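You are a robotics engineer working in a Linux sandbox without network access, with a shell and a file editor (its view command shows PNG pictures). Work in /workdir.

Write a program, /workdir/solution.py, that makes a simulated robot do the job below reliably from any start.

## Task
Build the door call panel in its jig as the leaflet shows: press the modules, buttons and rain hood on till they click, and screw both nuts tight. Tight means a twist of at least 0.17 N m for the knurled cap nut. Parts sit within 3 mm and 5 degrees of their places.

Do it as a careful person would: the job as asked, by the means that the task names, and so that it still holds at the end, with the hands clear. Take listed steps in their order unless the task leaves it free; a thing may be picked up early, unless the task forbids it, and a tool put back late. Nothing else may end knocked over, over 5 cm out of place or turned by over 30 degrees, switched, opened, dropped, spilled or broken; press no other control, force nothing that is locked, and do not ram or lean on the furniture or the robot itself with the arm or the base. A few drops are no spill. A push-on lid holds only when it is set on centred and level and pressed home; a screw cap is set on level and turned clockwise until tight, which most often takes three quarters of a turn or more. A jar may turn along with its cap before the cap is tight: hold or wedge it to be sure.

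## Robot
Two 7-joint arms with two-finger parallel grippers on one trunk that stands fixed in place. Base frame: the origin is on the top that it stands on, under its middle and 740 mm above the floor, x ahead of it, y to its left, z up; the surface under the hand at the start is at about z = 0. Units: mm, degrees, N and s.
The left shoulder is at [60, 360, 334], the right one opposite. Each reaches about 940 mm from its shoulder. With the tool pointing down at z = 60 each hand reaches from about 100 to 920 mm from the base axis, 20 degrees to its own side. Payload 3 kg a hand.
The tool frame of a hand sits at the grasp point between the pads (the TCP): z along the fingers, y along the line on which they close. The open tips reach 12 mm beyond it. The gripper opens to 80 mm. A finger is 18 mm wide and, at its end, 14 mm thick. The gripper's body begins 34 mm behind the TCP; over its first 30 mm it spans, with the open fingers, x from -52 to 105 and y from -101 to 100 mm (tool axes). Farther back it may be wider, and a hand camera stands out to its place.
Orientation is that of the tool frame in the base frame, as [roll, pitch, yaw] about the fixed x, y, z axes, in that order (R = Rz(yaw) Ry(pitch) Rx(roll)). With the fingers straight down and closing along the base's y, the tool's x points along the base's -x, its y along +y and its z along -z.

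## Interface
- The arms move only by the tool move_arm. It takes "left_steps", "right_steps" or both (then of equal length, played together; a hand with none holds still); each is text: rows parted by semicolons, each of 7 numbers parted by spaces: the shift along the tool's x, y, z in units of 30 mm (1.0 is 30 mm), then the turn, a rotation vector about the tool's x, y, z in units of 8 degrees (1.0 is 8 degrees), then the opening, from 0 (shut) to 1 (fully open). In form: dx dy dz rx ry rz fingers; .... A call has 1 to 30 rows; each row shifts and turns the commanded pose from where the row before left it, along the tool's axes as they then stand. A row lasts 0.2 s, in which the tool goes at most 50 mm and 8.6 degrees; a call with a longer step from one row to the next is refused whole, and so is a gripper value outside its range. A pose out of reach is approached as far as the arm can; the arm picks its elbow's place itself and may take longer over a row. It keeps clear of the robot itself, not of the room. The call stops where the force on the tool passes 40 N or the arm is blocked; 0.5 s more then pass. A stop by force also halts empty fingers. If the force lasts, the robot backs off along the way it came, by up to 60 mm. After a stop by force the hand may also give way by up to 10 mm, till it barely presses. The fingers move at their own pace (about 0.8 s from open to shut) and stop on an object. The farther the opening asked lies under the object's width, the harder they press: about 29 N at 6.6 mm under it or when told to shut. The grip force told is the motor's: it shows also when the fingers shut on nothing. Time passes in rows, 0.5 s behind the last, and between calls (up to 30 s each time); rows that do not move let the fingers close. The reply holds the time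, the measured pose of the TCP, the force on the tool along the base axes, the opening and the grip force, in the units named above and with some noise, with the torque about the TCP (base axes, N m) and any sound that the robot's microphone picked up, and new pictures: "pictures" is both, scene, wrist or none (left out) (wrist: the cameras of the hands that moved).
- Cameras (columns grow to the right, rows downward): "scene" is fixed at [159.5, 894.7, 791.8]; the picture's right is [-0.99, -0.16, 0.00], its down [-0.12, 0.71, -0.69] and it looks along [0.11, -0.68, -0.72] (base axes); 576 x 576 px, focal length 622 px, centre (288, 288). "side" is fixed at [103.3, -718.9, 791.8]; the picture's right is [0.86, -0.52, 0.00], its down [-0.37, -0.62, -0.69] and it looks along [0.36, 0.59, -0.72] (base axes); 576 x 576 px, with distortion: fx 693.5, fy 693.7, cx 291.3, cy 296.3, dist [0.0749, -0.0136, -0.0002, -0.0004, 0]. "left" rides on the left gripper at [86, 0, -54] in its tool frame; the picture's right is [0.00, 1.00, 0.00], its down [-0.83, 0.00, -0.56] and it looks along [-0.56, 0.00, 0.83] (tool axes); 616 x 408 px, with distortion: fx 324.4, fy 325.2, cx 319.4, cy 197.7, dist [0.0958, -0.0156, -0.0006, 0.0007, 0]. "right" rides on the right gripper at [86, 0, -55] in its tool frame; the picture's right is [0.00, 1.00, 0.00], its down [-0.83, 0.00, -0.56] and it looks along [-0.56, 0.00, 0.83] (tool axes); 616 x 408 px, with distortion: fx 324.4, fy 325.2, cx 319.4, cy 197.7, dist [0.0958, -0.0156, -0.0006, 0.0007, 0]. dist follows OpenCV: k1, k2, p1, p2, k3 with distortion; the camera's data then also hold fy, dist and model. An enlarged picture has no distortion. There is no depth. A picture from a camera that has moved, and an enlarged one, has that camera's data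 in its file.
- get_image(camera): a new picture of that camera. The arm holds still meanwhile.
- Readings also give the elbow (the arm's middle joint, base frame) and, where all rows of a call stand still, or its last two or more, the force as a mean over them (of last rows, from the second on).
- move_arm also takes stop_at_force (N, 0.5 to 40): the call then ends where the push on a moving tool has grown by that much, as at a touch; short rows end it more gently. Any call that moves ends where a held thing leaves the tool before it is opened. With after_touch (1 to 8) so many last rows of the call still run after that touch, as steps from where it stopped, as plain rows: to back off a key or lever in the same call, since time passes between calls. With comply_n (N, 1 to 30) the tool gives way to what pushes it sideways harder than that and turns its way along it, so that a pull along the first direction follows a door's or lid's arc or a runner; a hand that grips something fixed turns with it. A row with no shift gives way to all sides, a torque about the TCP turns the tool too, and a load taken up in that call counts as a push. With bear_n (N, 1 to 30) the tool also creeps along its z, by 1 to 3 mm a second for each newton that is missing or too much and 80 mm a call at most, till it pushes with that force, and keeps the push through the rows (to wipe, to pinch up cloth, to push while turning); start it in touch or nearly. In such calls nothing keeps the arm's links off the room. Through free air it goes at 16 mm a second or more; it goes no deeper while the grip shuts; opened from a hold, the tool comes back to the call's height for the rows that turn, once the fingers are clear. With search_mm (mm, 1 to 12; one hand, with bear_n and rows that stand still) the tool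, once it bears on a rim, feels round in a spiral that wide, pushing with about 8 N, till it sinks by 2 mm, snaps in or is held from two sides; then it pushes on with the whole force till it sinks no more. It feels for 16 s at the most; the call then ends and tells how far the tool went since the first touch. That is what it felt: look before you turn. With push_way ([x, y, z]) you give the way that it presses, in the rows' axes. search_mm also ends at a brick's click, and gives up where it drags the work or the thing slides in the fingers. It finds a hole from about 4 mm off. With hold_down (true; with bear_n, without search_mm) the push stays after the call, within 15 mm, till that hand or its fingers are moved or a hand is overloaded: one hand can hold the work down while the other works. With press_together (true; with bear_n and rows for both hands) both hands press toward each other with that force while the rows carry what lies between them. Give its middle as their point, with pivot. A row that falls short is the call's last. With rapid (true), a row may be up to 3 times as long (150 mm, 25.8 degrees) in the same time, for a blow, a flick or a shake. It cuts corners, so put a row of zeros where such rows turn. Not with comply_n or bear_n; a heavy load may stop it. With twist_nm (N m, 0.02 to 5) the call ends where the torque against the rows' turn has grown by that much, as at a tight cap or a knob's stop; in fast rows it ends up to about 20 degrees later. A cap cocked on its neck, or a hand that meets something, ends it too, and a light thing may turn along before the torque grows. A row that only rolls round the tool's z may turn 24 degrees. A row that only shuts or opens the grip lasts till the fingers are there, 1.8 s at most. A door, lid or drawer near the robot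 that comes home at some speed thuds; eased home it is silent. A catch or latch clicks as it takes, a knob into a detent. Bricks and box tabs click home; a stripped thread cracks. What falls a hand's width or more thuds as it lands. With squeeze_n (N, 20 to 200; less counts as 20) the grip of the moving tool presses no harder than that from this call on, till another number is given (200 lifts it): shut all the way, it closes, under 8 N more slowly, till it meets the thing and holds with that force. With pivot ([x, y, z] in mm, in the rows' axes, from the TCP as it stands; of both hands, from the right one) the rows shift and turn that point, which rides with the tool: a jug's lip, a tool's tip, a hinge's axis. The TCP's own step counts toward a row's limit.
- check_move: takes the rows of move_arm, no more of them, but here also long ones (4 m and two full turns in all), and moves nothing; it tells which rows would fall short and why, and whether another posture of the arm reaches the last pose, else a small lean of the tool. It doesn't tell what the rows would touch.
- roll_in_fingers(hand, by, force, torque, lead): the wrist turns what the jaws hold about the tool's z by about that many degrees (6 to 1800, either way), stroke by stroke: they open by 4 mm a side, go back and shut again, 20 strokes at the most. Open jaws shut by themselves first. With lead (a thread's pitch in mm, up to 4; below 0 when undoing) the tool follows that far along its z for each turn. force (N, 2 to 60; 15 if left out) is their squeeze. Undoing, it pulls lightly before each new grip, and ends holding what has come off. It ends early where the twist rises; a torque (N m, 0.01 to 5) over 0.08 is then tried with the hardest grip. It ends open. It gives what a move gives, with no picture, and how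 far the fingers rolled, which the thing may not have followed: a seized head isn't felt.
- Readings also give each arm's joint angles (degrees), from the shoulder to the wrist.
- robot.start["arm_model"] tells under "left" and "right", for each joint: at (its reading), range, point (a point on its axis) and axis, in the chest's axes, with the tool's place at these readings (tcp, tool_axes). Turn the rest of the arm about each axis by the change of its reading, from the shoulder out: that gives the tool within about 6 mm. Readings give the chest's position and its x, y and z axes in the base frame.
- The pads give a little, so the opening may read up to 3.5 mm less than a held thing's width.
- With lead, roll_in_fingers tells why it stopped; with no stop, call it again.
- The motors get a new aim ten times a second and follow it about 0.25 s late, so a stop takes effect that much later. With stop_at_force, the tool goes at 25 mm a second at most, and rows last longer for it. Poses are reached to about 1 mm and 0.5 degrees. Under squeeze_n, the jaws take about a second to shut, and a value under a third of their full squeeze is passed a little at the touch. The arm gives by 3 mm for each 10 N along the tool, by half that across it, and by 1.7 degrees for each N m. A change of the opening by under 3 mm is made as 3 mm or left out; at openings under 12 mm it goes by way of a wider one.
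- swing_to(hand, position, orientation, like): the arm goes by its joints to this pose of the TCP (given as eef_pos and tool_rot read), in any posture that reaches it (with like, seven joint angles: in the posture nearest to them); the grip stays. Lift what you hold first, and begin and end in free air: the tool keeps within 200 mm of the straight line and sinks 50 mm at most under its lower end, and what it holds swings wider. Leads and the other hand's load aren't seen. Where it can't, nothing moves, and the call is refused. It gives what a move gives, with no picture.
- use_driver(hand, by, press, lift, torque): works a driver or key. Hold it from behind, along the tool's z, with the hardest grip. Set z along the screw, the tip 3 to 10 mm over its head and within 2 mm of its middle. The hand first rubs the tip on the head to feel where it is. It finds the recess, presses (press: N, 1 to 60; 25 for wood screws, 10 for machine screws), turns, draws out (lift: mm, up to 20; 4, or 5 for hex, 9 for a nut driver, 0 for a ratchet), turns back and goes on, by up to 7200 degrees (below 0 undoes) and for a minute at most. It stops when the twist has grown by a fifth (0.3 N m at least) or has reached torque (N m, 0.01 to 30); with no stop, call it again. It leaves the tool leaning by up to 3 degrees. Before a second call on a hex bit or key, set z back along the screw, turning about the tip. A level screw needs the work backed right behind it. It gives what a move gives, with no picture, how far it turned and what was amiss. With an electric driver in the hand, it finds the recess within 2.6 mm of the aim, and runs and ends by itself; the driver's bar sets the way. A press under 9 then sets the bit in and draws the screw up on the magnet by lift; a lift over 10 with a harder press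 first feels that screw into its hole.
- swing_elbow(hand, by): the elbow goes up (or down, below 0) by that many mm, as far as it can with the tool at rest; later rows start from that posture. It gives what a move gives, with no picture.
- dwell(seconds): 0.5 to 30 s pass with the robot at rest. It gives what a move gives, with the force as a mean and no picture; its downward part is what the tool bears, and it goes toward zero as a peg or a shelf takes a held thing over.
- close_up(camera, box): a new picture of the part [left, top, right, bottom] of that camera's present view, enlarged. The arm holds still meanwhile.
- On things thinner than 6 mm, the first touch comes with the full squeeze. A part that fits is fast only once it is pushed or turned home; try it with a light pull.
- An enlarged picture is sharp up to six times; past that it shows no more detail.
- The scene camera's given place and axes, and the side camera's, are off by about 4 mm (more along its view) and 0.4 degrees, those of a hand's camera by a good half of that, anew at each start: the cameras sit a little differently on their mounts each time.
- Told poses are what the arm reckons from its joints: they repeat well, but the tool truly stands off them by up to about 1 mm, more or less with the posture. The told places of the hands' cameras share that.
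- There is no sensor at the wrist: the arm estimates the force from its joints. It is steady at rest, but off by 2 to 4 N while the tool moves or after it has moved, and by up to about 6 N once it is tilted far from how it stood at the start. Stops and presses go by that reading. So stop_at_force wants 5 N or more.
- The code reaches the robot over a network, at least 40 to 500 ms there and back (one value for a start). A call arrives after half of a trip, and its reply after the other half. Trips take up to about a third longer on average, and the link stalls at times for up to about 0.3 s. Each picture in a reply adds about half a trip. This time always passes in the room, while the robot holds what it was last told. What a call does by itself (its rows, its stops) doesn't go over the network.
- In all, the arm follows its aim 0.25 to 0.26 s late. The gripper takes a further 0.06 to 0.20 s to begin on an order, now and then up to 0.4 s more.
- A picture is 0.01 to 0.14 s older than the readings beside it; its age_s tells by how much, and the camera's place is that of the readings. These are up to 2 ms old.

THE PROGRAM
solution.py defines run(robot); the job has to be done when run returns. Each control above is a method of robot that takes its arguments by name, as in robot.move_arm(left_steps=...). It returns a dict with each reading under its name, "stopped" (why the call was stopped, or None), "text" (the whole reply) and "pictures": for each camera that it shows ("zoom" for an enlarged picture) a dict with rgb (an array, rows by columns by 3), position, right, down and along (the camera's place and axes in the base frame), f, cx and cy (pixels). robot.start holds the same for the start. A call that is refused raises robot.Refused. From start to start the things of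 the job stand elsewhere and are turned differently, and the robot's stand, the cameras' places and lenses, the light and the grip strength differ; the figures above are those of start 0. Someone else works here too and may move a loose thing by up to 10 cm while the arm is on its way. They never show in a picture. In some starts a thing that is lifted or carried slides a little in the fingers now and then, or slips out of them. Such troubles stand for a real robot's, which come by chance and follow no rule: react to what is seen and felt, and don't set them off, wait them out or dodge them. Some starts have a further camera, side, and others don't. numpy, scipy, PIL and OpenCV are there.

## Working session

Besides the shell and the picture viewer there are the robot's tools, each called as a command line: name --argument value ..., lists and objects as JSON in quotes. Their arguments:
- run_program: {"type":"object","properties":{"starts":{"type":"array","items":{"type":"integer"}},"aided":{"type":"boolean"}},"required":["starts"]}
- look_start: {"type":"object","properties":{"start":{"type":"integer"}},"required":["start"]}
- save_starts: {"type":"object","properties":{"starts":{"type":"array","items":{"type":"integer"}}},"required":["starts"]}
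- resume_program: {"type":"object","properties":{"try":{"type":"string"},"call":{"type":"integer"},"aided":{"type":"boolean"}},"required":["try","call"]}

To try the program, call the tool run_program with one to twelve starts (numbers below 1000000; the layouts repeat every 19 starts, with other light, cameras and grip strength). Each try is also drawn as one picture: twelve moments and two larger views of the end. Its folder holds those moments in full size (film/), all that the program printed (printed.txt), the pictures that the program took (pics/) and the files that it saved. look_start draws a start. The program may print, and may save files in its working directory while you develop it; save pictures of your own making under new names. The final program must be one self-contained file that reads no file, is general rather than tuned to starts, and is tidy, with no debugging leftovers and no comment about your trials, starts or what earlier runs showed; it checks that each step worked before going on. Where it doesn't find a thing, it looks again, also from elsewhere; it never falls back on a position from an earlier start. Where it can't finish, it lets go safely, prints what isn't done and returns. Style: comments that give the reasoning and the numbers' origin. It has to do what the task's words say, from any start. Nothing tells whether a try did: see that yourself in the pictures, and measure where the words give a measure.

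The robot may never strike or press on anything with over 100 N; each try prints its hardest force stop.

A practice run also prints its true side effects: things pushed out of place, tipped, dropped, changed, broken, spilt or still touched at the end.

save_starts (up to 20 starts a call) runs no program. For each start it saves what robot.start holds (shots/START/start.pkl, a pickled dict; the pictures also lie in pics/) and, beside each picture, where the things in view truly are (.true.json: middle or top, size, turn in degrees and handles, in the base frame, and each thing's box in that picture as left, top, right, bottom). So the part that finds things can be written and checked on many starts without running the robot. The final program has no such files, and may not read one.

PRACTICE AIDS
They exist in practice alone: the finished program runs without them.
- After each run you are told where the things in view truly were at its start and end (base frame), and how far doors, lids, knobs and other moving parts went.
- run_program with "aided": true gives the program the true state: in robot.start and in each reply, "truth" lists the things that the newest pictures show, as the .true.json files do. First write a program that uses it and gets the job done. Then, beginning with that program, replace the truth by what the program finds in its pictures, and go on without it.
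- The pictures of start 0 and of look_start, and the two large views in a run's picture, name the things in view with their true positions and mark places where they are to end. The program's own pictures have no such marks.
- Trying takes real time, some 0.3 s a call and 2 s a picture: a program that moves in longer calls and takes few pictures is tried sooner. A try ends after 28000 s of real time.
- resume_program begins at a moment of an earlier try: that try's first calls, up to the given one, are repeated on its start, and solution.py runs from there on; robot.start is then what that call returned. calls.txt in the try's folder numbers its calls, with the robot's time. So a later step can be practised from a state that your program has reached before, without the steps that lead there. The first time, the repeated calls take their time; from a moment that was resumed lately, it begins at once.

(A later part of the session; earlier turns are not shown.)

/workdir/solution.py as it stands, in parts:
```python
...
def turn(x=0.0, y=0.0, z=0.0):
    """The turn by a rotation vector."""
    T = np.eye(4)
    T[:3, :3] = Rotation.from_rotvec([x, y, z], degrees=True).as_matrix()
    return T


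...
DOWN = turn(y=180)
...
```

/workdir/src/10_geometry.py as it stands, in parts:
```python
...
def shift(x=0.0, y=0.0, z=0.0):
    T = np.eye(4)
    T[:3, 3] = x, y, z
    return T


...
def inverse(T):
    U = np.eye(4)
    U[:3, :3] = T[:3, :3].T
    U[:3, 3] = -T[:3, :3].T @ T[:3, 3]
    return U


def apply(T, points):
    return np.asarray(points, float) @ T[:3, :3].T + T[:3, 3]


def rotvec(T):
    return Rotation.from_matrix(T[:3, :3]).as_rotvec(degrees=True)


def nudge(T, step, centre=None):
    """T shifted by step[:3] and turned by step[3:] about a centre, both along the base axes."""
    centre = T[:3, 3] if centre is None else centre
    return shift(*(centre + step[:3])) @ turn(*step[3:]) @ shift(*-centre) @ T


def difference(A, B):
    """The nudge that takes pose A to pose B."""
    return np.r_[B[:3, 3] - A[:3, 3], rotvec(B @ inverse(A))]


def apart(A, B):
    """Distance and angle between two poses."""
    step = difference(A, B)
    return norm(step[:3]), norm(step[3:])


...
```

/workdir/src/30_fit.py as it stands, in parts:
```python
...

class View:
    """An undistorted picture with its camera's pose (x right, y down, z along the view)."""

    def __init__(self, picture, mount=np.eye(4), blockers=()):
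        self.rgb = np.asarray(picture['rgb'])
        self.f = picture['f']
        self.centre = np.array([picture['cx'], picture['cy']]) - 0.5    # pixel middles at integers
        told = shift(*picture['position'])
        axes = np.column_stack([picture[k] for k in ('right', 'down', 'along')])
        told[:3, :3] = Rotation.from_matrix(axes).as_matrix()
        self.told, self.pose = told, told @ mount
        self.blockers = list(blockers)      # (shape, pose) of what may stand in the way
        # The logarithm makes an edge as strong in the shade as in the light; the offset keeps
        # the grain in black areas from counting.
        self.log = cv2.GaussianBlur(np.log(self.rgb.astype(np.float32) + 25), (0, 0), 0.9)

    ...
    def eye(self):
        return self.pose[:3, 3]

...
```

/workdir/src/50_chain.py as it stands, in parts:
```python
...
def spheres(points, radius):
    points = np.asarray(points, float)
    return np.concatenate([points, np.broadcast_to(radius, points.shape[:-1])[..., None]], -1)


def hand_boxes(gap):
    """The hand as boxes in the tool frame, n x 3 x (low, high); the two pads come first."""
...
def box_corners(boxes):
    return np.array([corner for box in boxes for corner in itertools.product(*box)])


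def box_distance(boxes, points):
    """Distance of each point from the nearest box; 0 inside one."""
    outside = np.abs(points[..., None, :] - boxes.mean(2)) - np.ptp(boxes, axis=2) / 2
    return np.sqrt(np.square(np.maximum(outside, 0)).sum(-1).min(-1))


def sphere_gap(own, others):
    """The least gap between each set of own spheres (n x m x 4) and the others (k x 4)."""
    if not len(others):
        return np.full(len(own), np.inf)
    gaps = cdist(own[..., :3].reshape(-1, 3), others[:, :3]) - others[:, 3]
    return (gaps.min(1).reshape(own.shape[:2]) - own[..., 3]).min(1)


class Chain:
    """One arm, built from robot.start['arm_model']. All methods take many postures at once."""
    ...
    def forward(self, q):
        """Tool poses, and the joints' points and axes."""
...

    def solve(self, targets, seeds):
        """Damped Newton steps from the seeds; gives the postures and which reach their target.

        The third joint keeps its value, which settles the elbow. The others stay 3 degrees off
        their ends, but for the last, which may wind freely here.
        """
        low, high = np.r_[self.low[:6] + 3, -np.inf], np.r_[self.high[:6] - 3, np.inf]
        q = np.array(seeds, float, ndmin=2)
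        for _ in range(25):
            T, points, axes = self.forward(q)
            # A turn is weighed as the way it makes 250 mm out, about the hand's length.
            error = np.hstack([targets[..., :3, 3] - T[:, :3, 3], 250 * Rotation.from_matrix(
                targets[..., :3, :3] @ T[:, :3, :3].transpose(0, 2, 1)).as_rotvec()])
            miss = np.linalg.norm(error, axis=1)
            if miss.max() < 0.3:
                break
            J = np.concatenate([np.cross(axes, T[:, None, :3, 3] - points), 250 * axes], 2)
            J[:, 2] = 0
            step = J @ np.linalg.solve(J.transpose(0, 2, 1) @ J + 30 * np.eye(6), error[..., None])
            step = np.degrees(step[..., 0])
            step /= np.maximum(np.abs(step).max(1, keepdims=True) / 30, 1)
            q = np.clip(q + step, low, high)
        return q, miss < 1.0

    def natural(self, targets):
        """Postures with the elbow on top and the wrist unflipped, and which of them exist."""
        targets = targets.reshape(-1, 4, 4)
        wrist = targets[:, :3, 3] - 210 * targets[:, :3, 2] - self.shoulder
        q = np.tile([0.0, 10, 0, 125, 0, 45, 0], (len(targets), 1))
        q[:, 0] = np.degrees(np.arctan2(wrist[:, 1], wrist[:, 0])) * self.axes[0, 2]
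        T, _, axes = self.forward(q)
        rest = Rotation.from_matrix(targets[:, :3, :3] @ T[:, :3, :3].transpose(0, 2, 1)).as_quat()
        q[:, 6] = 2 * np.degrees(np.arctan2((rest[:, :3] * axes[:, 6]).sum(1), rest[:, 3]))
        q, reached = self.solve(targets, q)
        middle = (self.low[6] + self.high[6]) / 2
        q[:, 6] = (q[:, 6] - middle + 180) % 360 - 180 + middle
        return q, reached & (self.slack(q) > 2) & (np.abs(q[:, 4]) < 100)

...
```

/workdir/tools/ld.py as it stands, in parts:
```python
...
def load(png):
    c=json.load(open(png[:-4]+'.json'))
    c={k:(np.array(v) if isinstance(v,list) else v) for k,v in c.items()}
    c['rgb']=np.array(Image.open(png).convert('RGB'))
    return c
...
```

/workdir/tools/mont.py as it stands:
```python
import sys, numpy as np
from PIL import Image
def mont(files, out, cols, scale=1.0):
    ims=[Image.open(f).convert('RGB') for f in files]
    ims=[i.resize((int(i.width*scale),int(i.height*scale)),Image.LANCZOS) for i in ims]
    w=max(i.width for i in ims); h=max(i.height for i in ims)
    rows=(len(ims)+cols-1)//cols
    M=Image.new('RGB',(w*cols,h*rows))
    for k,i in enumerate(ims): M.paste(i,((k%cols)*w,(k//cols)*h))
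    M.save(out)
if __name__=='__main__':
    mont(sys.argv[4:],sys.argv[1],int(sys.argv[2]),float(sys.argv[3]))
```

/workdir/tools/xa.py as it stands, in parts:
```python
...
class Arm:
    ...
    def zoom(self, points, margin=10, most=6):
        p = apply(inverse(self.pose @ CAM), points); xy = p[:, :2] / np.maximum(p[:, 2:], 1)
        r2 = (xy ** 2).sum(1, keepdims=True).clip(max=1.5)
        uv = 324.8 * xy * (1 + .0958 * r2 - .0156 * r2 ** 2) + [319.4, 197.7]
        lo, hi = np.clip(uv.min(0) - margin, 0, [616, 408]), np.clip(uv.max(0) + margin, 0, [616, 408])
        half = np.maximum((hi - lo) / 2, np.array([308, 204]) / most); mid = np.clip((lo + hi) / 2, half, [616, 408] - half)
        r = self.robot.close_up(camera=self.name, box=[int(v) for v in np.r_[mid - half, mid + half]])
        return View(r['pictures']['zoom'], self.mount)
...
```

```bash
cd /workdir; python3 - <<'EOF'
s=open('src/50_chain.py').read()
s=s.replace('''    def solve(self, targets, seeds):
        """Damped Newton steps from the seeds; gives the postures and which reach their target.

        The third joint keeps its value, which settles the elbow. The others stay 3 degrees off
        their ends, but for the last, which may wind freely here.
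        """''','''    def solve(self, targets, seeds, free=False):
        """Damped Newton steps from the seeds; gives the postures and which reach their target.

        The third joint keeps its value, which settles the elbow; with `free` all seven move as
        little as they can, as they do under move_arm. The last joint may wind without end here.
        """''').replace("J[:, 2] = 0","J[:, 2] *= free")
s=s.replace('''    def natural(self, targets):
        """Postures with the elbow on top and the wrist unflipped, and which of them exist."""
        targets = targets.reshape(-1, 4, 4)
        wrist = targets[:, :3, 3] - 210 * targets[:, :3, 2] - self.shoulder
        q = np.tile([0.0, 10, 0, 125, 0, 45, 0], (len(targets), 1))
        q[:, 0] = np.degrees(np.arctan2(wrist[:, 1], wrist[:, 0])) * self.axes[0, 2]
''','''    def natural(self, targets, elbow=0.0):
        """Postures with the elbow up and the wrist unflipped, and which of them exist."""
        wrist = targets[:, :3, 3] - 210 * targets[:, :3, 2] - self.shoulder
        q = np.tile([0.0, 10, elbow, 125, 0, 45, 0], (len(targets), 1))
        q[:, 0] = np.degrees(np.arctan2(wrist[:, 1], wrist[:, 0])) * self.axes[0, 2] - elbow
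''').replace("np.abs(q[:, 4]) < 100","np.abs(q[:, 4]) < 125")
open('src/50_chain.py','w').write(s)
EOF
cat > src/60_arm.py <<'EOF'


# ---------------------------------------------------------------------------------------------
# An arm: rows, swings, routes and its camera
# ---------------------------------------------------------------------------------------------

class Trouble(Exception):
    """A step did not go as planned; the caller looks again and makes a new plan."""


# Facing backward, an arm turns the narrow side of its shoulder to the other one's work.
PARKED = np.array([-135.0, 0, 0, 120, 0, 60, -45])


class Arm:
    def __init__(self, robot, name, room):
        self.robot, self.name, self.room, self.reply = robot, name, room, robot.start
        self.chain = Chain(robot.start['arm_model'][name], np.array(robot.start['chest position']))
        self.other = None
        self.aim = self.pose                        # the commanded pose, which rows add to
        self.gap = min(self.read('opening'), 80.0)  # the commanded opening
        self.load = None                            # (shape, its pose in the tool frame)
        picture = robot.start['pictures'][name]
        self.camera = inverse(self.pose) @ camera_pose(picture)
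        self.lens = {key: picture[key] for key in ('f', 'cx', 'cy', 'dist')}
        self.size = np.array(picture['rgb'].shape[1::-1])
        self.mount = np.eye(4)                      # how the camera truly sits, from its told place

    def read(self, key):
        return self.reply[f'{self.name}_{key}']

    @property
    def pose(self):
        T = shift(*self.read('eef_pos'))
        T[:3, :3] = Rotation.from_euler('xyz', self.read('tool_rot'), degrees=True).as_matrix()
        return T

    @property
    def joints(self):
        return np.array(self.read('joint angles'))

    # -- straight moves --

    def rows(self, poses, step, rate, rest=0):
        """Rows that lead from the commanded pose through the poses, then stand still."""
        rows, A = [], self.aim
        for B in poses:
            way, angle = apart(A, B)
            n = max(1, math.ceil(way / step), math.ceil(angle / rate))
            part = difference(A, B) / n
            for _ in range(n):
                D = inverse(A) @ nudge(A, part)
                rows.append([*D[:3, 3] / 30, *rotvec(D) / 8])
                A = A @ D
        rows = [' '.join(f'{v:.5f}' for v in [*row, self.gap / 80])
                for row in rows + [[0] * 6] * rest]
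        return [{f'{self.name}_steps': '; '.join(rows[i:i + 30])} for i in range(0, len(rows), 30)]

    def can(self, *poses):
        """Whether the robot's own check lets the tool pass through these poses from here."""
        return 'fall short' not in self.robot.check_move(**self.rows(poses, 2000, 90)[0])['text']

    def move(self, *poses, step=30.0, rate=8.0, rest=0, **options):
        """Move straight through the poses; gives why the call was stopped, or None."""
        for steps in self.rows(poses, step, rate, rest):
            self.reply = self.robot.move_arm(**steps, **options)
            short = 'out of reach' in self.reply['text']
            if short or self.reply['stopped']:
                self.aim = self.pose
                return self.reply['stopped'] or 'out of reach'
        self.aim = self.pose if 'bear_n' in options else [self.aim, *poses][-1]
        return None

    def grip(self, gap, **options):
        self.gap = min(gap, 80.0)
        self.move(rest=1, **options)

    # -- postures and routes --

    def body(self):
        """The rest of the robot as this arm's obstacles; the other arm counts as parked."""
        links = self.chain.links if self.other is None else self.other.chain.links
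        axes = [arm.chain.shoulder[:2] for arm in (self, self.other)]
        # check_move keeps the hand 101 mm off a base's axis and about 15 mm off other links.
        bases = [(*axis, z, 101 if z < 170 else 72) for axis in axes for z in range(20, 300, 20)]
        # The mast between the bases: a puck and a plate, then a pole that leans backward.
        mast = [(min(0, (100 - z) / 5), 0, z, 42 if z < 100 else 22) for z in range(10, 640, 15)]
        return np.vstack([bases, mast, links(PARKED)[0] + [0, 0, 0, 12]])

    def self_gap(self, q):
        """How far each posture keeps the arm and its hand off the rest of the robot."""
        body, links = self.body(), self.chain.links(q)
        back = np.linalg.inv(self.chain.forward(q)[0])
        near = np.concatenate([np.broadcast_to(body, (len(q), *body.shape)), links[:, :5]], 1)
        local = near[..., :3] @ back[:, :3, :3].transpose(0, 2, 1) + back[:, None, :3, 3]
        hand = (box_distance(hand_boxes(40), local) - near[..., 3]).min(1)
        foreign = np.hypot(*(body[:, :2] - self.chain.shoulder[:2]).T) > 1
        return np.minimum.reduce([hand, sphere_gap(links[:, :7], body[foreign]),
                                  sphere_gap(links[:, 8:], body)])

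    def postures(self, targets):
        """The best posture for each tool pose, and its cost (infinite where there is none)."""
        best, least = np.zeros((len(targets), 7)), np.full(len(targets), np.inf)
        for elbow in (0.0, -40.0, 40.0):
            index = np.flatnonzero(least > 1.5)
            if not len(index):
                break
            q, reached = self.chain.natural(targets[index], elbow)
            q, index = q[reached], index[reached]
            if not len(index):
                continue
            gap = np.minimum(self.self_gap(q), self.room.link_gap(self.chain.links(q)[:, 5:]))
            # The arm is stretched when the fourth joint reads about 27.
            slack = np.minimum(self.chain.slack(q), (q[:, 3] - 33) / 2)
            cost = (np.maximum(30 - gap, 0) / 10 + np.maximum(12 - slack, 0) / 4
                    + np.maximum(np.abs(q[:, 4]) - 45, 0) / 60 + abs(elbow) / 40)
            cost[(gap < 0) | (slack < 2)] = np.inf
            better = cost < least[index]
            best[index[better]], least[index[better]] = q[better], cost[better]
        return best, least

    def raised(self, q, rise):
        """The posture from which move_arm goes straight down to q, or None."""
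        T = self.chain.forward(q)[0]
        for z in np.linspace(0, rise, math.ceil(abs(rise) / 25) + 1)[1:]:
            q, reached = self.chain.solve(shift(z=z) @ T, q, free=True)
            if not reached[0] or self.chain.slack(q)[0] < 2:
                return None
        return q.reshape(7)

    def leg(self, start, goal, height):
        """Postures along the joints' own way, with the tool kept level or lifted to a height."""
        ends = []
        for q in (start, goal):
            ends.append(self.raised(q, max(height - self.chain.forward(q)[0][0, 2, 3], 0)))
            if ends[-1] is None:
                return None
        n = math.ceil(np.abs(ends[1] - ends[0])[:6].max() / 35 + 0.01)
        q = np.linspace(*ends, n + 1)
        T = self.chain.forward(q)[0]
        T[:, 2, 3] = np.linspace(T[0, 2, 3], T[-1, 2, 3], n + 1)
        level, reached = self.chain.solve(T, q)
        keep = reached & (np.abs(level - q).max(1) < 25) & (self.chain.slack(level) > 2)
        q[keep] = level[keep]
        return [start, *q, goal]

    def is_clear(self, path):
        """A path must keep 15 mm off the room, or as much as its ends do."""
        q = np.vstack([np.linspace(a, b, 2 + int(np.abs(b - a).max() / 4))
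                       for a, b in zip(path, path[1:])])
        gap = self.self_gap(q)
        if gap.min() < min(5, gap[0], gap[-1]) - 2:
            return False
        gap = np.minimum(self.room.link_gap(self.chain.links(q)[:, 5:]),
                         self.room.travel_gap(self.chain.forward(q)[0], self.gap, self.load))
        return gap.min() >= min(15, gap[0], gap[-1]) - 2

    def route(self, goal):
        """A clear path of postures to the goal, as low as possible; None if there is none."""
        start = self.joints
        # A detour leads over the middle of the table, or close round the arm's own base.
        vias = [np.r_[j1, j2, 0, j4, 0, j6, (start[6] + goal[6]) / 2]
                for j2, j4, j6 in ((-5, 150, 35), (-30, 140, 70))
                for j1 in ((start[0] + goal[0]) / 2, 30)]
        for height in (0, 110, 150, 220, 300, 380):
            for stops in [[start, goal]] + [[start, via, goal] for via in vias if height > 110]:
                legs = [self.leg(a, b, height) for a, b in zip(stops, stops[1:])]
                if None not in legs and self.is_clear(sum(legs, [])):
                    return sum(legs, [])
        return None

    def travel(self, goal, pose=None):
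        """Swing to a posture along a clear route, and end at the pose given for it."""
        if self.other and np.abs(self.other.joints - PARKED).max() > 10:
            self.other.swing_along(self.other.route(PARKED))
        self.swing_along(self.route(goal), pose)

    def swing_along(self, path, pose=None):
        if path is None:
            raise Trouble(f'the {self.name} arm has no clear way')
        for q in path:
            if np.abs(q - self.joints).max() < 2:
                continue
            # The arm's model is good to some mm only, so the very last pose is told exactly.
            last = pose is not None and np.abs(q - path[-1]).max() < 2
            T = pose if last else self.chain.forward(q)[0][0]
            angles = Rotation.from_matrix(T[:3, :3]).as_euler('xyz', degrees=True)
            try:
                self.reply = self.robot.swing_to(hand=self.name, position=T[:3, 3].tolist(),
                                                 orientation=angles.tolist(), like=q.tolist())
            except self.robot.Refused as refusal:
                raise Trouble(f'the {self.name} arm cannot swing there: {refusal}') from None
            self.aim = T
            if self.reply['stopped'] or apart(T, self.pose)[0] > 4:
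                self.aim = self.pose
                raise Trouble(f'the {self.name} arm stopped on its way: {self.reply["stopped"]}')
        if pose is not None and max(apart(self.aim, pose)) > 0.1:
            self.move(pose)

    # -- the hand's camera --

    def look(self, points=None):
        """An undistorted picture: the whole view, or enlarged round some points."""
        low, high = np.zeros(2), self.size
        if points is not None:
            p = apply(inverse(self.pose @ self.camera @ self.mount), points)
            xy = p[:, :2] / np.maximum(p[:, 2:], 1)
            r2 = np.square(xy).sum(1, keepdims=True).clip(max=1.5)
            k1, k2 = self.lens['dist'][:2]
            uv = self.lens['f'] * xy * (1 + k1 * r2 + k2 * r2 ** 2) + [self.lens['cx'], self.lens['cy']]
            low, high = uv.min(0).clip(0, self.size), uv.max(0).clip(0, self.size)
        half = np.maximum((high - low) / 2, self.size / 12)      # sharp up to six times
        middle = np.clip((low + high) / 2, half, self.size - half)
        box = [int(v) for v in (*(middle - half), *(middle + half))]
        return View(self.robot.close_up(camera=self.name, box=box)['pictures']['zoom'], self.mount)
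EOF
python3 - <<'EOF'
import pickle
st=pickle.load(open('/workdir/shots/13/start.pkl','rb'))
print({k:v for k,v in st['pictures']['left'].items() if k!='rgb'}); print(st.keys())
import json; print(json.load(open('/workdir/runs/007_start1/pics/006_zoom.json')))
EOF
grep -rh "" runs/016*/printed.txt | cut -c1-260 | head -20
```

```text
{'position': array([469.4, 127.2, 346.1]), 'right': array([ 2.e-04,  1.e+00, -8.e-04]), 'down': array([8.264e-01, 2.000e-04, 5.631e-01]), 'along': array([ 5.631e-01, -8.000e-04, -8.264e-01]), 'f': 324.4, 'cx': 319.4, 'cy': 197.7, 'fy': 325.2, 'dist': array([ 0.0958, -0.0156, -0.0006,  0.0007,  0.    ]), 'model': 'radial', 'age_s': 0.097}
dict_keys(['stopped', 'text', 'time', 'left_eef_pos', 'left_tool_rot', 'left_contact_force', 'left_moment', 'left_opening', 'left_grip_force', 'left_joint angles', 'left_elbow', 'right_eef_pos', 'right_tool_rot', 'right_contact_force', 'right_moment', 'right_opening', 'right_grip_force', 'right_joint angles', 'right_elbow', 'chest position', 'chest axes', 'pictures', 'arm_model'])
{'position': [328.8, -250.7, 520.8], 'right': [0.0003, 1.0, -0.0016], 'down': [1.0, -0.0003, 0.0017], 'along': [0.0017, -0.0016, -1.0], 'f': 338.2, 'cx': 318.2, 'cy': 199.1, 'age_s': 0.021}
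shut 657.0 [255.9, -79.7, 62.6, 179.7, -0.1, -90.2] F [0.2, -0.6, -1.7] M [0.17, -0.18, -0.02] o 22.9 37.9 []
turn 658.3 [256.0, -79.7, 62.6, 179.7, -0.1, -100.0] F [0.5, -0.2, -1.0] M [0.07, -0.01, 0.3] o 22.9 37.5 ['stopped in row 3 (right hand): the torque grew by the amount asked; the commanded pose is now the measured one']
{'name': 'knurled cap nut', 'centre': [256.0, -79.0, 54.0], 'size': [24.0, 23.0, 13.0], 'yaw': -12.0, 'tilt': 0, 'foot_top_z': [48.0, 61.0]}
creep 660.0 [255.9, -79.7, 62.5, 179.8, -0.1, -102.8] F [0.4, -0.4, -0.7] M [0.16, 0.02, 0.02] o 22.9 37.7 []
{'name': 'panel backplate', 'centre': [256.0, 50.0, 31.0], 'size': [284.0, 48.0, 43.0], 'yaw': -90.0, 'tilt': 0, 'foot_top_z': [10.0, 53.0]}
{'name': 'knurled cap nut', 'centre': [256.0, -79.0, 54.0], 'size': [24.0, 23.0, 13.0], 'yaw': -14.0, 'tilt': 0, 'foot_top_z': [48.0, 61.0]}
creep 661.7 [256.0, -79.8, 62.5, 179.8, -0.1, -106.0] F [0.7, 0.3, -1.0] M [0.11, 0.1, 0.04] o 22.9 37.8 []
creep 663.0 [255.8, -79.8, 62.5, 179.8, -0.2, -109.2] F [0.2, 0.0, -1.8] M [0.04, 0.05, 0.03] o 22.9 37.9 []
creep 664.3 [255.8, -79.8, 62.5, 179.8, -0.1, -112.0] F [0.9, 0.1, -1.2] M [-0.05, 0.03, 0.19] o 22.9 38.2 []
{'name': 'panel backplate', 'centre': [256.0, 50.0, 31.0], 'size': [284.0, 48.0, 43.0], 'yaw': -90.0, 'tilt': 0, 'foot_top_z': [10.0, 53.0]}
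{'name': 'knurled cap nut', 'centre': [256.0, -79.0, 54.0], 'size': [24.0, 23.0, 13.0], 'yaw': -24.0, 'tilt': 0, 'foot_top_z': [48.0, 61.0]}
creep 666.0 [255.7, -79.8, 62.5, 179.8, -0.2, -115.1] F [-0.1, -0.7, -1.8] M [0.1, 0.15, -0.02] o 22.9 38.0 []
creep 667.3 [255.9, -79.8, 62.5, 179.9, -0.2, -118.0] F [1.1, -0.8, -1.0] M [0.17, 0.06, 0.13] o 22.9 37.9 []
creep 668.7 [255.6, -79.9, 62.5, 179.9, -0.2, -121.1] F [-0.5, 0.6, -1.8] M [0.03, -0.05, 0.06] o 22.9 37.8 []
{'name': 'panel backplate', 'centre': [256.0, 49.0, 31.0], 'size': [284.0, 48.0, 43.0], 'yaw': -90.0, 'tilt': 0, 'foot_top_z': [10.0, 53.0]}
{'name': 'knurled cap nut', 'centre': [256.0, -80.0, 54.0], 'size': [24.0, 23.0, 13.0], 'yaw': -33.0, 'tilt': 0, 'foot_top_z': [48.0, 61.0]}
creep 670.3 [255.7, -79.9, 62.5, 179.9, -0.2, -123.9] F [0.8, -0.5, -1.6] M [0.1, 0.08, 0.1] o 22.9 37.7 []
creep 671.6 [255.6, -80.0, 62.4, 179.7, 0.4, -126.6] F [-1.0, 2.1, 3.3] M [-0.13, -0.21, 0.16] o 22.9 38.3 []
OUT OF REACH [256.0, -79.7, 62.6, 179.79, -0.24, -130.0]
creep 672.6 [255.6, -80.0, 62.4, 179.7, 0.4, -126.6] F [-1.0, 2.2, 3.3] M [-0.13, -0.21, 0.16] o 22.9 37.9 ['right hand out of reach, approached as far as the arm can: row 1 (row 1: joint 6, 7 at its end (1 is at the shoulder); short by 2.0 mm and 3.0 degrees'
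```

```bash
cd /workdir; python3 - <<'EOF'
s=open('src/30_fit.py').read()
s=s.replace('''class View:
''','''def camera_pose(picture):
    T = shift(*picture['position'])
    axes = np.column_stack([picture[key] for key in ('right', 'down', 'along')])
    T[:3, :3] = Rotation.from_matrix(axes).as_matrix()
    return T


class View:
''').replace('''        told = shift(*picture['position'])
        axes = np.column_stack([picture[k] for k in ('right', 'down', 'along')])
        told[:3, :3] = Rotation.from_matrix(axes).as_matrix()
        self.told, self.pose = told, told @ mount
''','''        self.told = camera_pose(picture)
        self.pose = self.told @ mount
''')
open('src/30_fit.py','w').write(s)
EOF
cat > src/55_room.py <<'EOF'


# ---------------------------------------------------------------------------------------------
# What is known of the room
# ---------------------------------------------------------------------------------------------

class Room:
    def __init__(self):
        self.things = []
        self.clutter = np.zeros((0, 4))
        # Till the table has been seen, the hands stay high and come no nearer to the wall.
        self.floor, self.wall = 290.0, 720.0

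    def obstacles(self, without=()):
        sets = [spheres(apply(t.pose, t.shape.bulk), 0) for t in self.things
                if t.pose is not None and t not in without]
        return np.vstack([self.clutter, *sets])

    def link_gap(self, links):
        tall = self.obstacles()
        gap = sphere_gap(links, tall[tall[:, 2] > 60])
        return np.minimum.reduce([gap, (links[..., 2] - links[..., 3]).min(1),
                                  self.wall - (links[..., 0] + links[..., 3]).max(1)])

    def travel_gap(self, poses, gap, load):
        """How far the hand and its load keep off the room at each tool pose."""
        bulk = [(hand_boxes(gap), np.eye(4))]
        if load:
            bulk.append((np.column_stack([load[0].low, load[0].high])[None], load[1]))
        obstacles, gaps = self.obstacles(), np.full(len(poses), np.inf)
        for boxes, frame in bulk:
            corners = box_corners(boxes)
            for i, T in enumerate(poses @ frame):
                p = apply(T, corners)
                near = ((obstacles[:, :3] > p.min(0) - 25) & (obstacles[:, :3] < p.max(0) + 25))
                near = obstacles[near.all(1)]
                reach = box_distance(boxes, apply(inverse(T), near[:, :3])) - near[:, 3]
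                gaps[i] = min(gaps[i], p[:, 2].min() - self.floor, self.wall - p[:, 0].max(),
                              reach.min(initial=np.inf))
        return gaps
EOF
cat > tools/mk2.sh <<'EOF'
#!/bin/sh
cd /workdir; cat src/[1-7]*.py "$@" > solution.py
EOF
chmod +x tools/mk2.sh
cat > tools/c1.py <<'EOF'

import pickle
def run(robot):
    room = Room()
    L, R = Arm(robot, 'left', room), Arm(robot, 'right', room)
    L.other, R.other = R, L
    data = {'start': {k: v for k, v in robot.start.items() if k != 'pictures'}, 'views': [], 'fingers': []}
    def snap(arm, pts=None):
        keep = robot.close_up
        class Spy:
            def close_up(self, **kw):
                self.r = keep(**kw); return self.r
        arm.robot = spy = Spy(); v = arm.look(pts); arm.robot = robot
        return v, dict(spy.r['pictures']['zoom'], arm=arm.name, tool=arm.pose, opening=arm.read('opening'), truth=spy.r.get('truth'))
    for arm in (L, R):
        up = shift(z=420 - arm.aim[2, 3]) @ arm.aim
        arm.move(shift(z=min(100, max(0, 350 - arm.aim[2, 3]))) @ arm.aim, shift(x=min(0, 520 - up[0, 3])) @ up, step=45)
    done = set()
    for arm, ys, yaw in ((L, (220, 590), -90), (R, (-450, -110), 90)):
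        for y in ys:
            O = turn(z=yaw) @ turn(y=26) @ DOWN
            T = shift(*(np.array([350, y, 520]) - (O @ arm.camera)[:3, 3])) @ O
            q, cost = arm.postures(T[None]); print(arm.name, y, q.round(), cost)
            arm.travel(q[0], T); print(arm.reply['time'], arm.joints)
            v, d = snap(arm); d['zooms'] = []; data['views'].append(d)
            for t in d['truth']:
                c = np.array(t['centre'])
                if max(t['size']) < 60 and abs(c[1] - y) < 215 and (t['name'], c[0]) not in done:
                    done.add((t['name'], c[0]))
                    d['zooms'].append(snap(arm, c + 45 * np.array([[-1, -1, 0], [1, 1, 0]]))[1])
        for gap in (80, 30):
            arm.grip(gap)
            pts = apply(arm.pose, [(x, y * (gap / 2 + 24), z) for x in (-12, 12) for y in (-1, 1) for z in (-12, 14)])
            data['fingers'].append(snap(arm, pts)[1])
        arm.grip(80)
    pickle.dump(data, open('survey.pkl', 'wb'))
EOF
tools/mk2.sh tools/c1.py
```

```text
(no output)
```

run_program --starts '[1007,1008]' --aided true

```text
start 1007: the program ran to its end; ended at 56 s after 50 calls; force stops 0; side effects: none; picture: runs/022_start1007/film.png
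truly, at the start (base frame, mm): panel backplate middle [335.0, 101.0, 21.0], turned -94.0 degrees; long bus board middle [348.0, 469.0, 9.0], turned 87.0 degrees; panel fascia middle [432.0, 94.0, 10.0], turned -81.0 degrees; camera module middle [631.0, -230.0, 13.0], turned 68.0 degrees; speaker module middle [367.0, -191.0, 13.0], turned 137.0 degrees; red flat button middle [372.0, -246.0, 9.0], turned -1.0 degrees; yellow flat button middle [458.0, -270.0, 9.0], turned -118.0 degrees; green flat button middle [318.0, -113.0, 9.0], turned 31.0 degrees; blue flat button middle [188.0, 102.0, 9.0], turned 135.0 degrees; reader module middle [181.0, -202.0, 13.0], turned -134.0 degrees; knurled cap nut middle [455.0, -219.0, 7.0], turned 49.0 degrees; knurled cap nut middle [457.0, -159.0, 7.0], turned -128.0 degrees; rain hood middle [302.0, -286.0, 17.0], turned -149.0 degrees; leaflet middle [629.0, 195.0, 133.0], turned -96.0 degrees; wire reel middle [686.0, -510.0, 24.0], turned -83.0 degrees; sealed screw tub middle [696.0, -400.0, 32.0], turned -86.0 degrees
truly, at the end (base frame, mm): panel backplate middle [335.0, 101.0, 21.0], turned -94.0 degrees; long bus board middle [348.0, 469.0, 9.0], turned 87.0 degrees; panel fascia middle [432.0, 94.0, 10.0], turned -81.0 degrees; camera module middle [631.0, -230.0, 13.0], turned 68.0 degrees; speaker module middle [367.0, -191.0, 13.0], turned 137.0 degrees; red flat button middle [372.0, -246.0, 9.0], turned -1.0 degrees; yellow flat button middle [458.0, -270.0, 9.0], turned -118.0 degrees; green flat button middle [318.0, -113.0, 9.0], turned 31.0 degrees; blue flat button middle [188.0, 102.0, 9.0], turned 135.0 degrees; reader module middle [181.0, -202.0, 13.0], turned -134.0 degrees; knurled cap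 nut middle [455.0, -219.0, 7.0], turned 49.0 degrees; knurled cap nut middle [457.0, -159.0, 7.0], turned -128.0 degrees; rain hood middle [302.0, -286.0, 17.0], turned -149.0 degrees
left 220 [[ 45. -27.   0. 130. -18.  96. -44.]] [0.]
15.7 [ 44.5 -27.4   0.2 130.3 -18.2  95.4 -44.3]
left 590 [[ -19.  -47.    0.  149.  -26.   71. -102.]] [0.]
22.4 [ -17.6  -47.6   -1.1  149.1  -26.6   71.6 -101.4]
right -450 [[ 10. -49.   0. 148. -26.  87. -77.]] [0.]
44.2 [ 1.040e+01 -4.950e+01 -1.000e-01  1.481e+02 -2.600e+01  8.660e+01
 -7.710e+01]
right -110 [[ 54. -12.   0. 116. -15.  98. -35.]] [0.]
50.6 [ 52.  -12.5   1.9 116.2 -14.6  97.2 -35.3]

start 1008: the program ran to its end; ended at 65 s after 50 calls; force stops 0; side effects: none; picture: runs/022_start1008/film.png
truly, at the start (base frame, mm): panel backplate middle [339.0, 197.0, 21.0], turned -95.0 degrees; long bus board middle [246.0, 518.0, 9.0], turned -19.0 degrees; panel fascia middle [460.0, 156.0, 10.0], turned 97.0 degrees; camera module middle [120.0, -23.0, 13.0], turned 123.0 degrees; speaker module middle [339.0, -88.0, 13.0], turned 51.0 degrees; red flat button middle [372.0, -188.0, 9.0], turned -35.0 degrees; yellow flat button middle [92.0, -154.0, 9.0], turned -126.0 degrees; green flat button middle [485.0, -287.0, 9.0], turned -26.0 degrees; blue flat button middle [305.0, -252.0, 9.0], turned -57.0 degrees; reader module middle [238.0, -162.0, 13.0], turned -54.0 degrees; knurled cap nut middle [238.0, -37.0, 7.0], turned 98.0 degrees; knurled cap nut middle [280.0, -95.0, 7.0], turned 159.0 degrees; rain hood middle [455.0, -220.0, 17.0], turned 174.0 degrees; leaflet middle [642.0, 131.0, 133.0], turned -98.0 degrees; sealed screw tub middle [696.0, -350.0, 32.0], turned -86.0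 degrees; wire reel middle [686.0, -460.0, 24.0], turned -83.0 degrees
truly, at the end (base frame, mm): panel backplate middle [339.0, 197.0, 21.0], turned -95.0 degrees; long bus board middle [246.0, 518.0, 9.0], turned -19.0 degrees; panel fascia middle [460.0, 156.0, 10.0], turned 97.0 degrees; camera module middle [120.0, -23.0, 13.0], turned 123.0 degrees; speaker module middle [339.0, -88.0, 13.0], turned 51.0 degrees; red flat button middle [372.0, -188.0, 9.0], turned -35.0 degrees; yellow flat button middle [92.0, -154.0, 9.0], turned -126.0 degrees; green flat button middle [485.0, -287.0, 9.0], turned -26.0 degrees; blue flat button middle [305.0, -252.0, 9.0], turned -57.0 degrees; reader module middle [238.0, -162.0, 13.0], turned -54.0 degrees; knurled cap nut middle [238.0, -37.0, 7.0], turned 98.0 degrees; knurled cap nut middle [280.0, -95.0, 7.0], turned 159.0 degrees; rain hood middle [455.0, -220.0, 17.0], turned 174.0 degrees
left 220 [[ 45. -27.   0. 130. -18.  96. -44.]] [0.]
19.2 [ 44.3 -27.2   0.4 130.1 -18.1  95.4 -44.2]
left 590 [[ -19.  -48.    0.  149.  -26.   71. -102.]] [0.]
25.9 [ -17.3  -47.5   -1.1  149.1  -26.9   71.7 -101.2]
right -450 [[ 10. -49.   0. 148. -26.  87. -78.]] [0.]
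49.9 [ 10.2 -49.3  -0.3 147.8 -25.9  86.7 -77.1]
right -110 [[ 54. -12.   0. 116. -15.  98. -35.]] [0.]
57.1 [ 52.  -12.7   1.6 116.2 -14.7  97.4 -35.4]
```

```bash
cd /workdir; python3 tools/mont.py view/a.png 3 1.0 $(python3 - <<'EOF'
import glob,json
for f in sorted(glob.glob('/workdir/runs/022_start1007/pics/*zoom.json')):
    if 'true' in f: continue
    print(f[:-5]+'.png')
EOF
) ; python3 tools/mont.py view/a.png 4 0.75 runs/022_start1007/pics/*zoom.png
```

```text
(no output)
```

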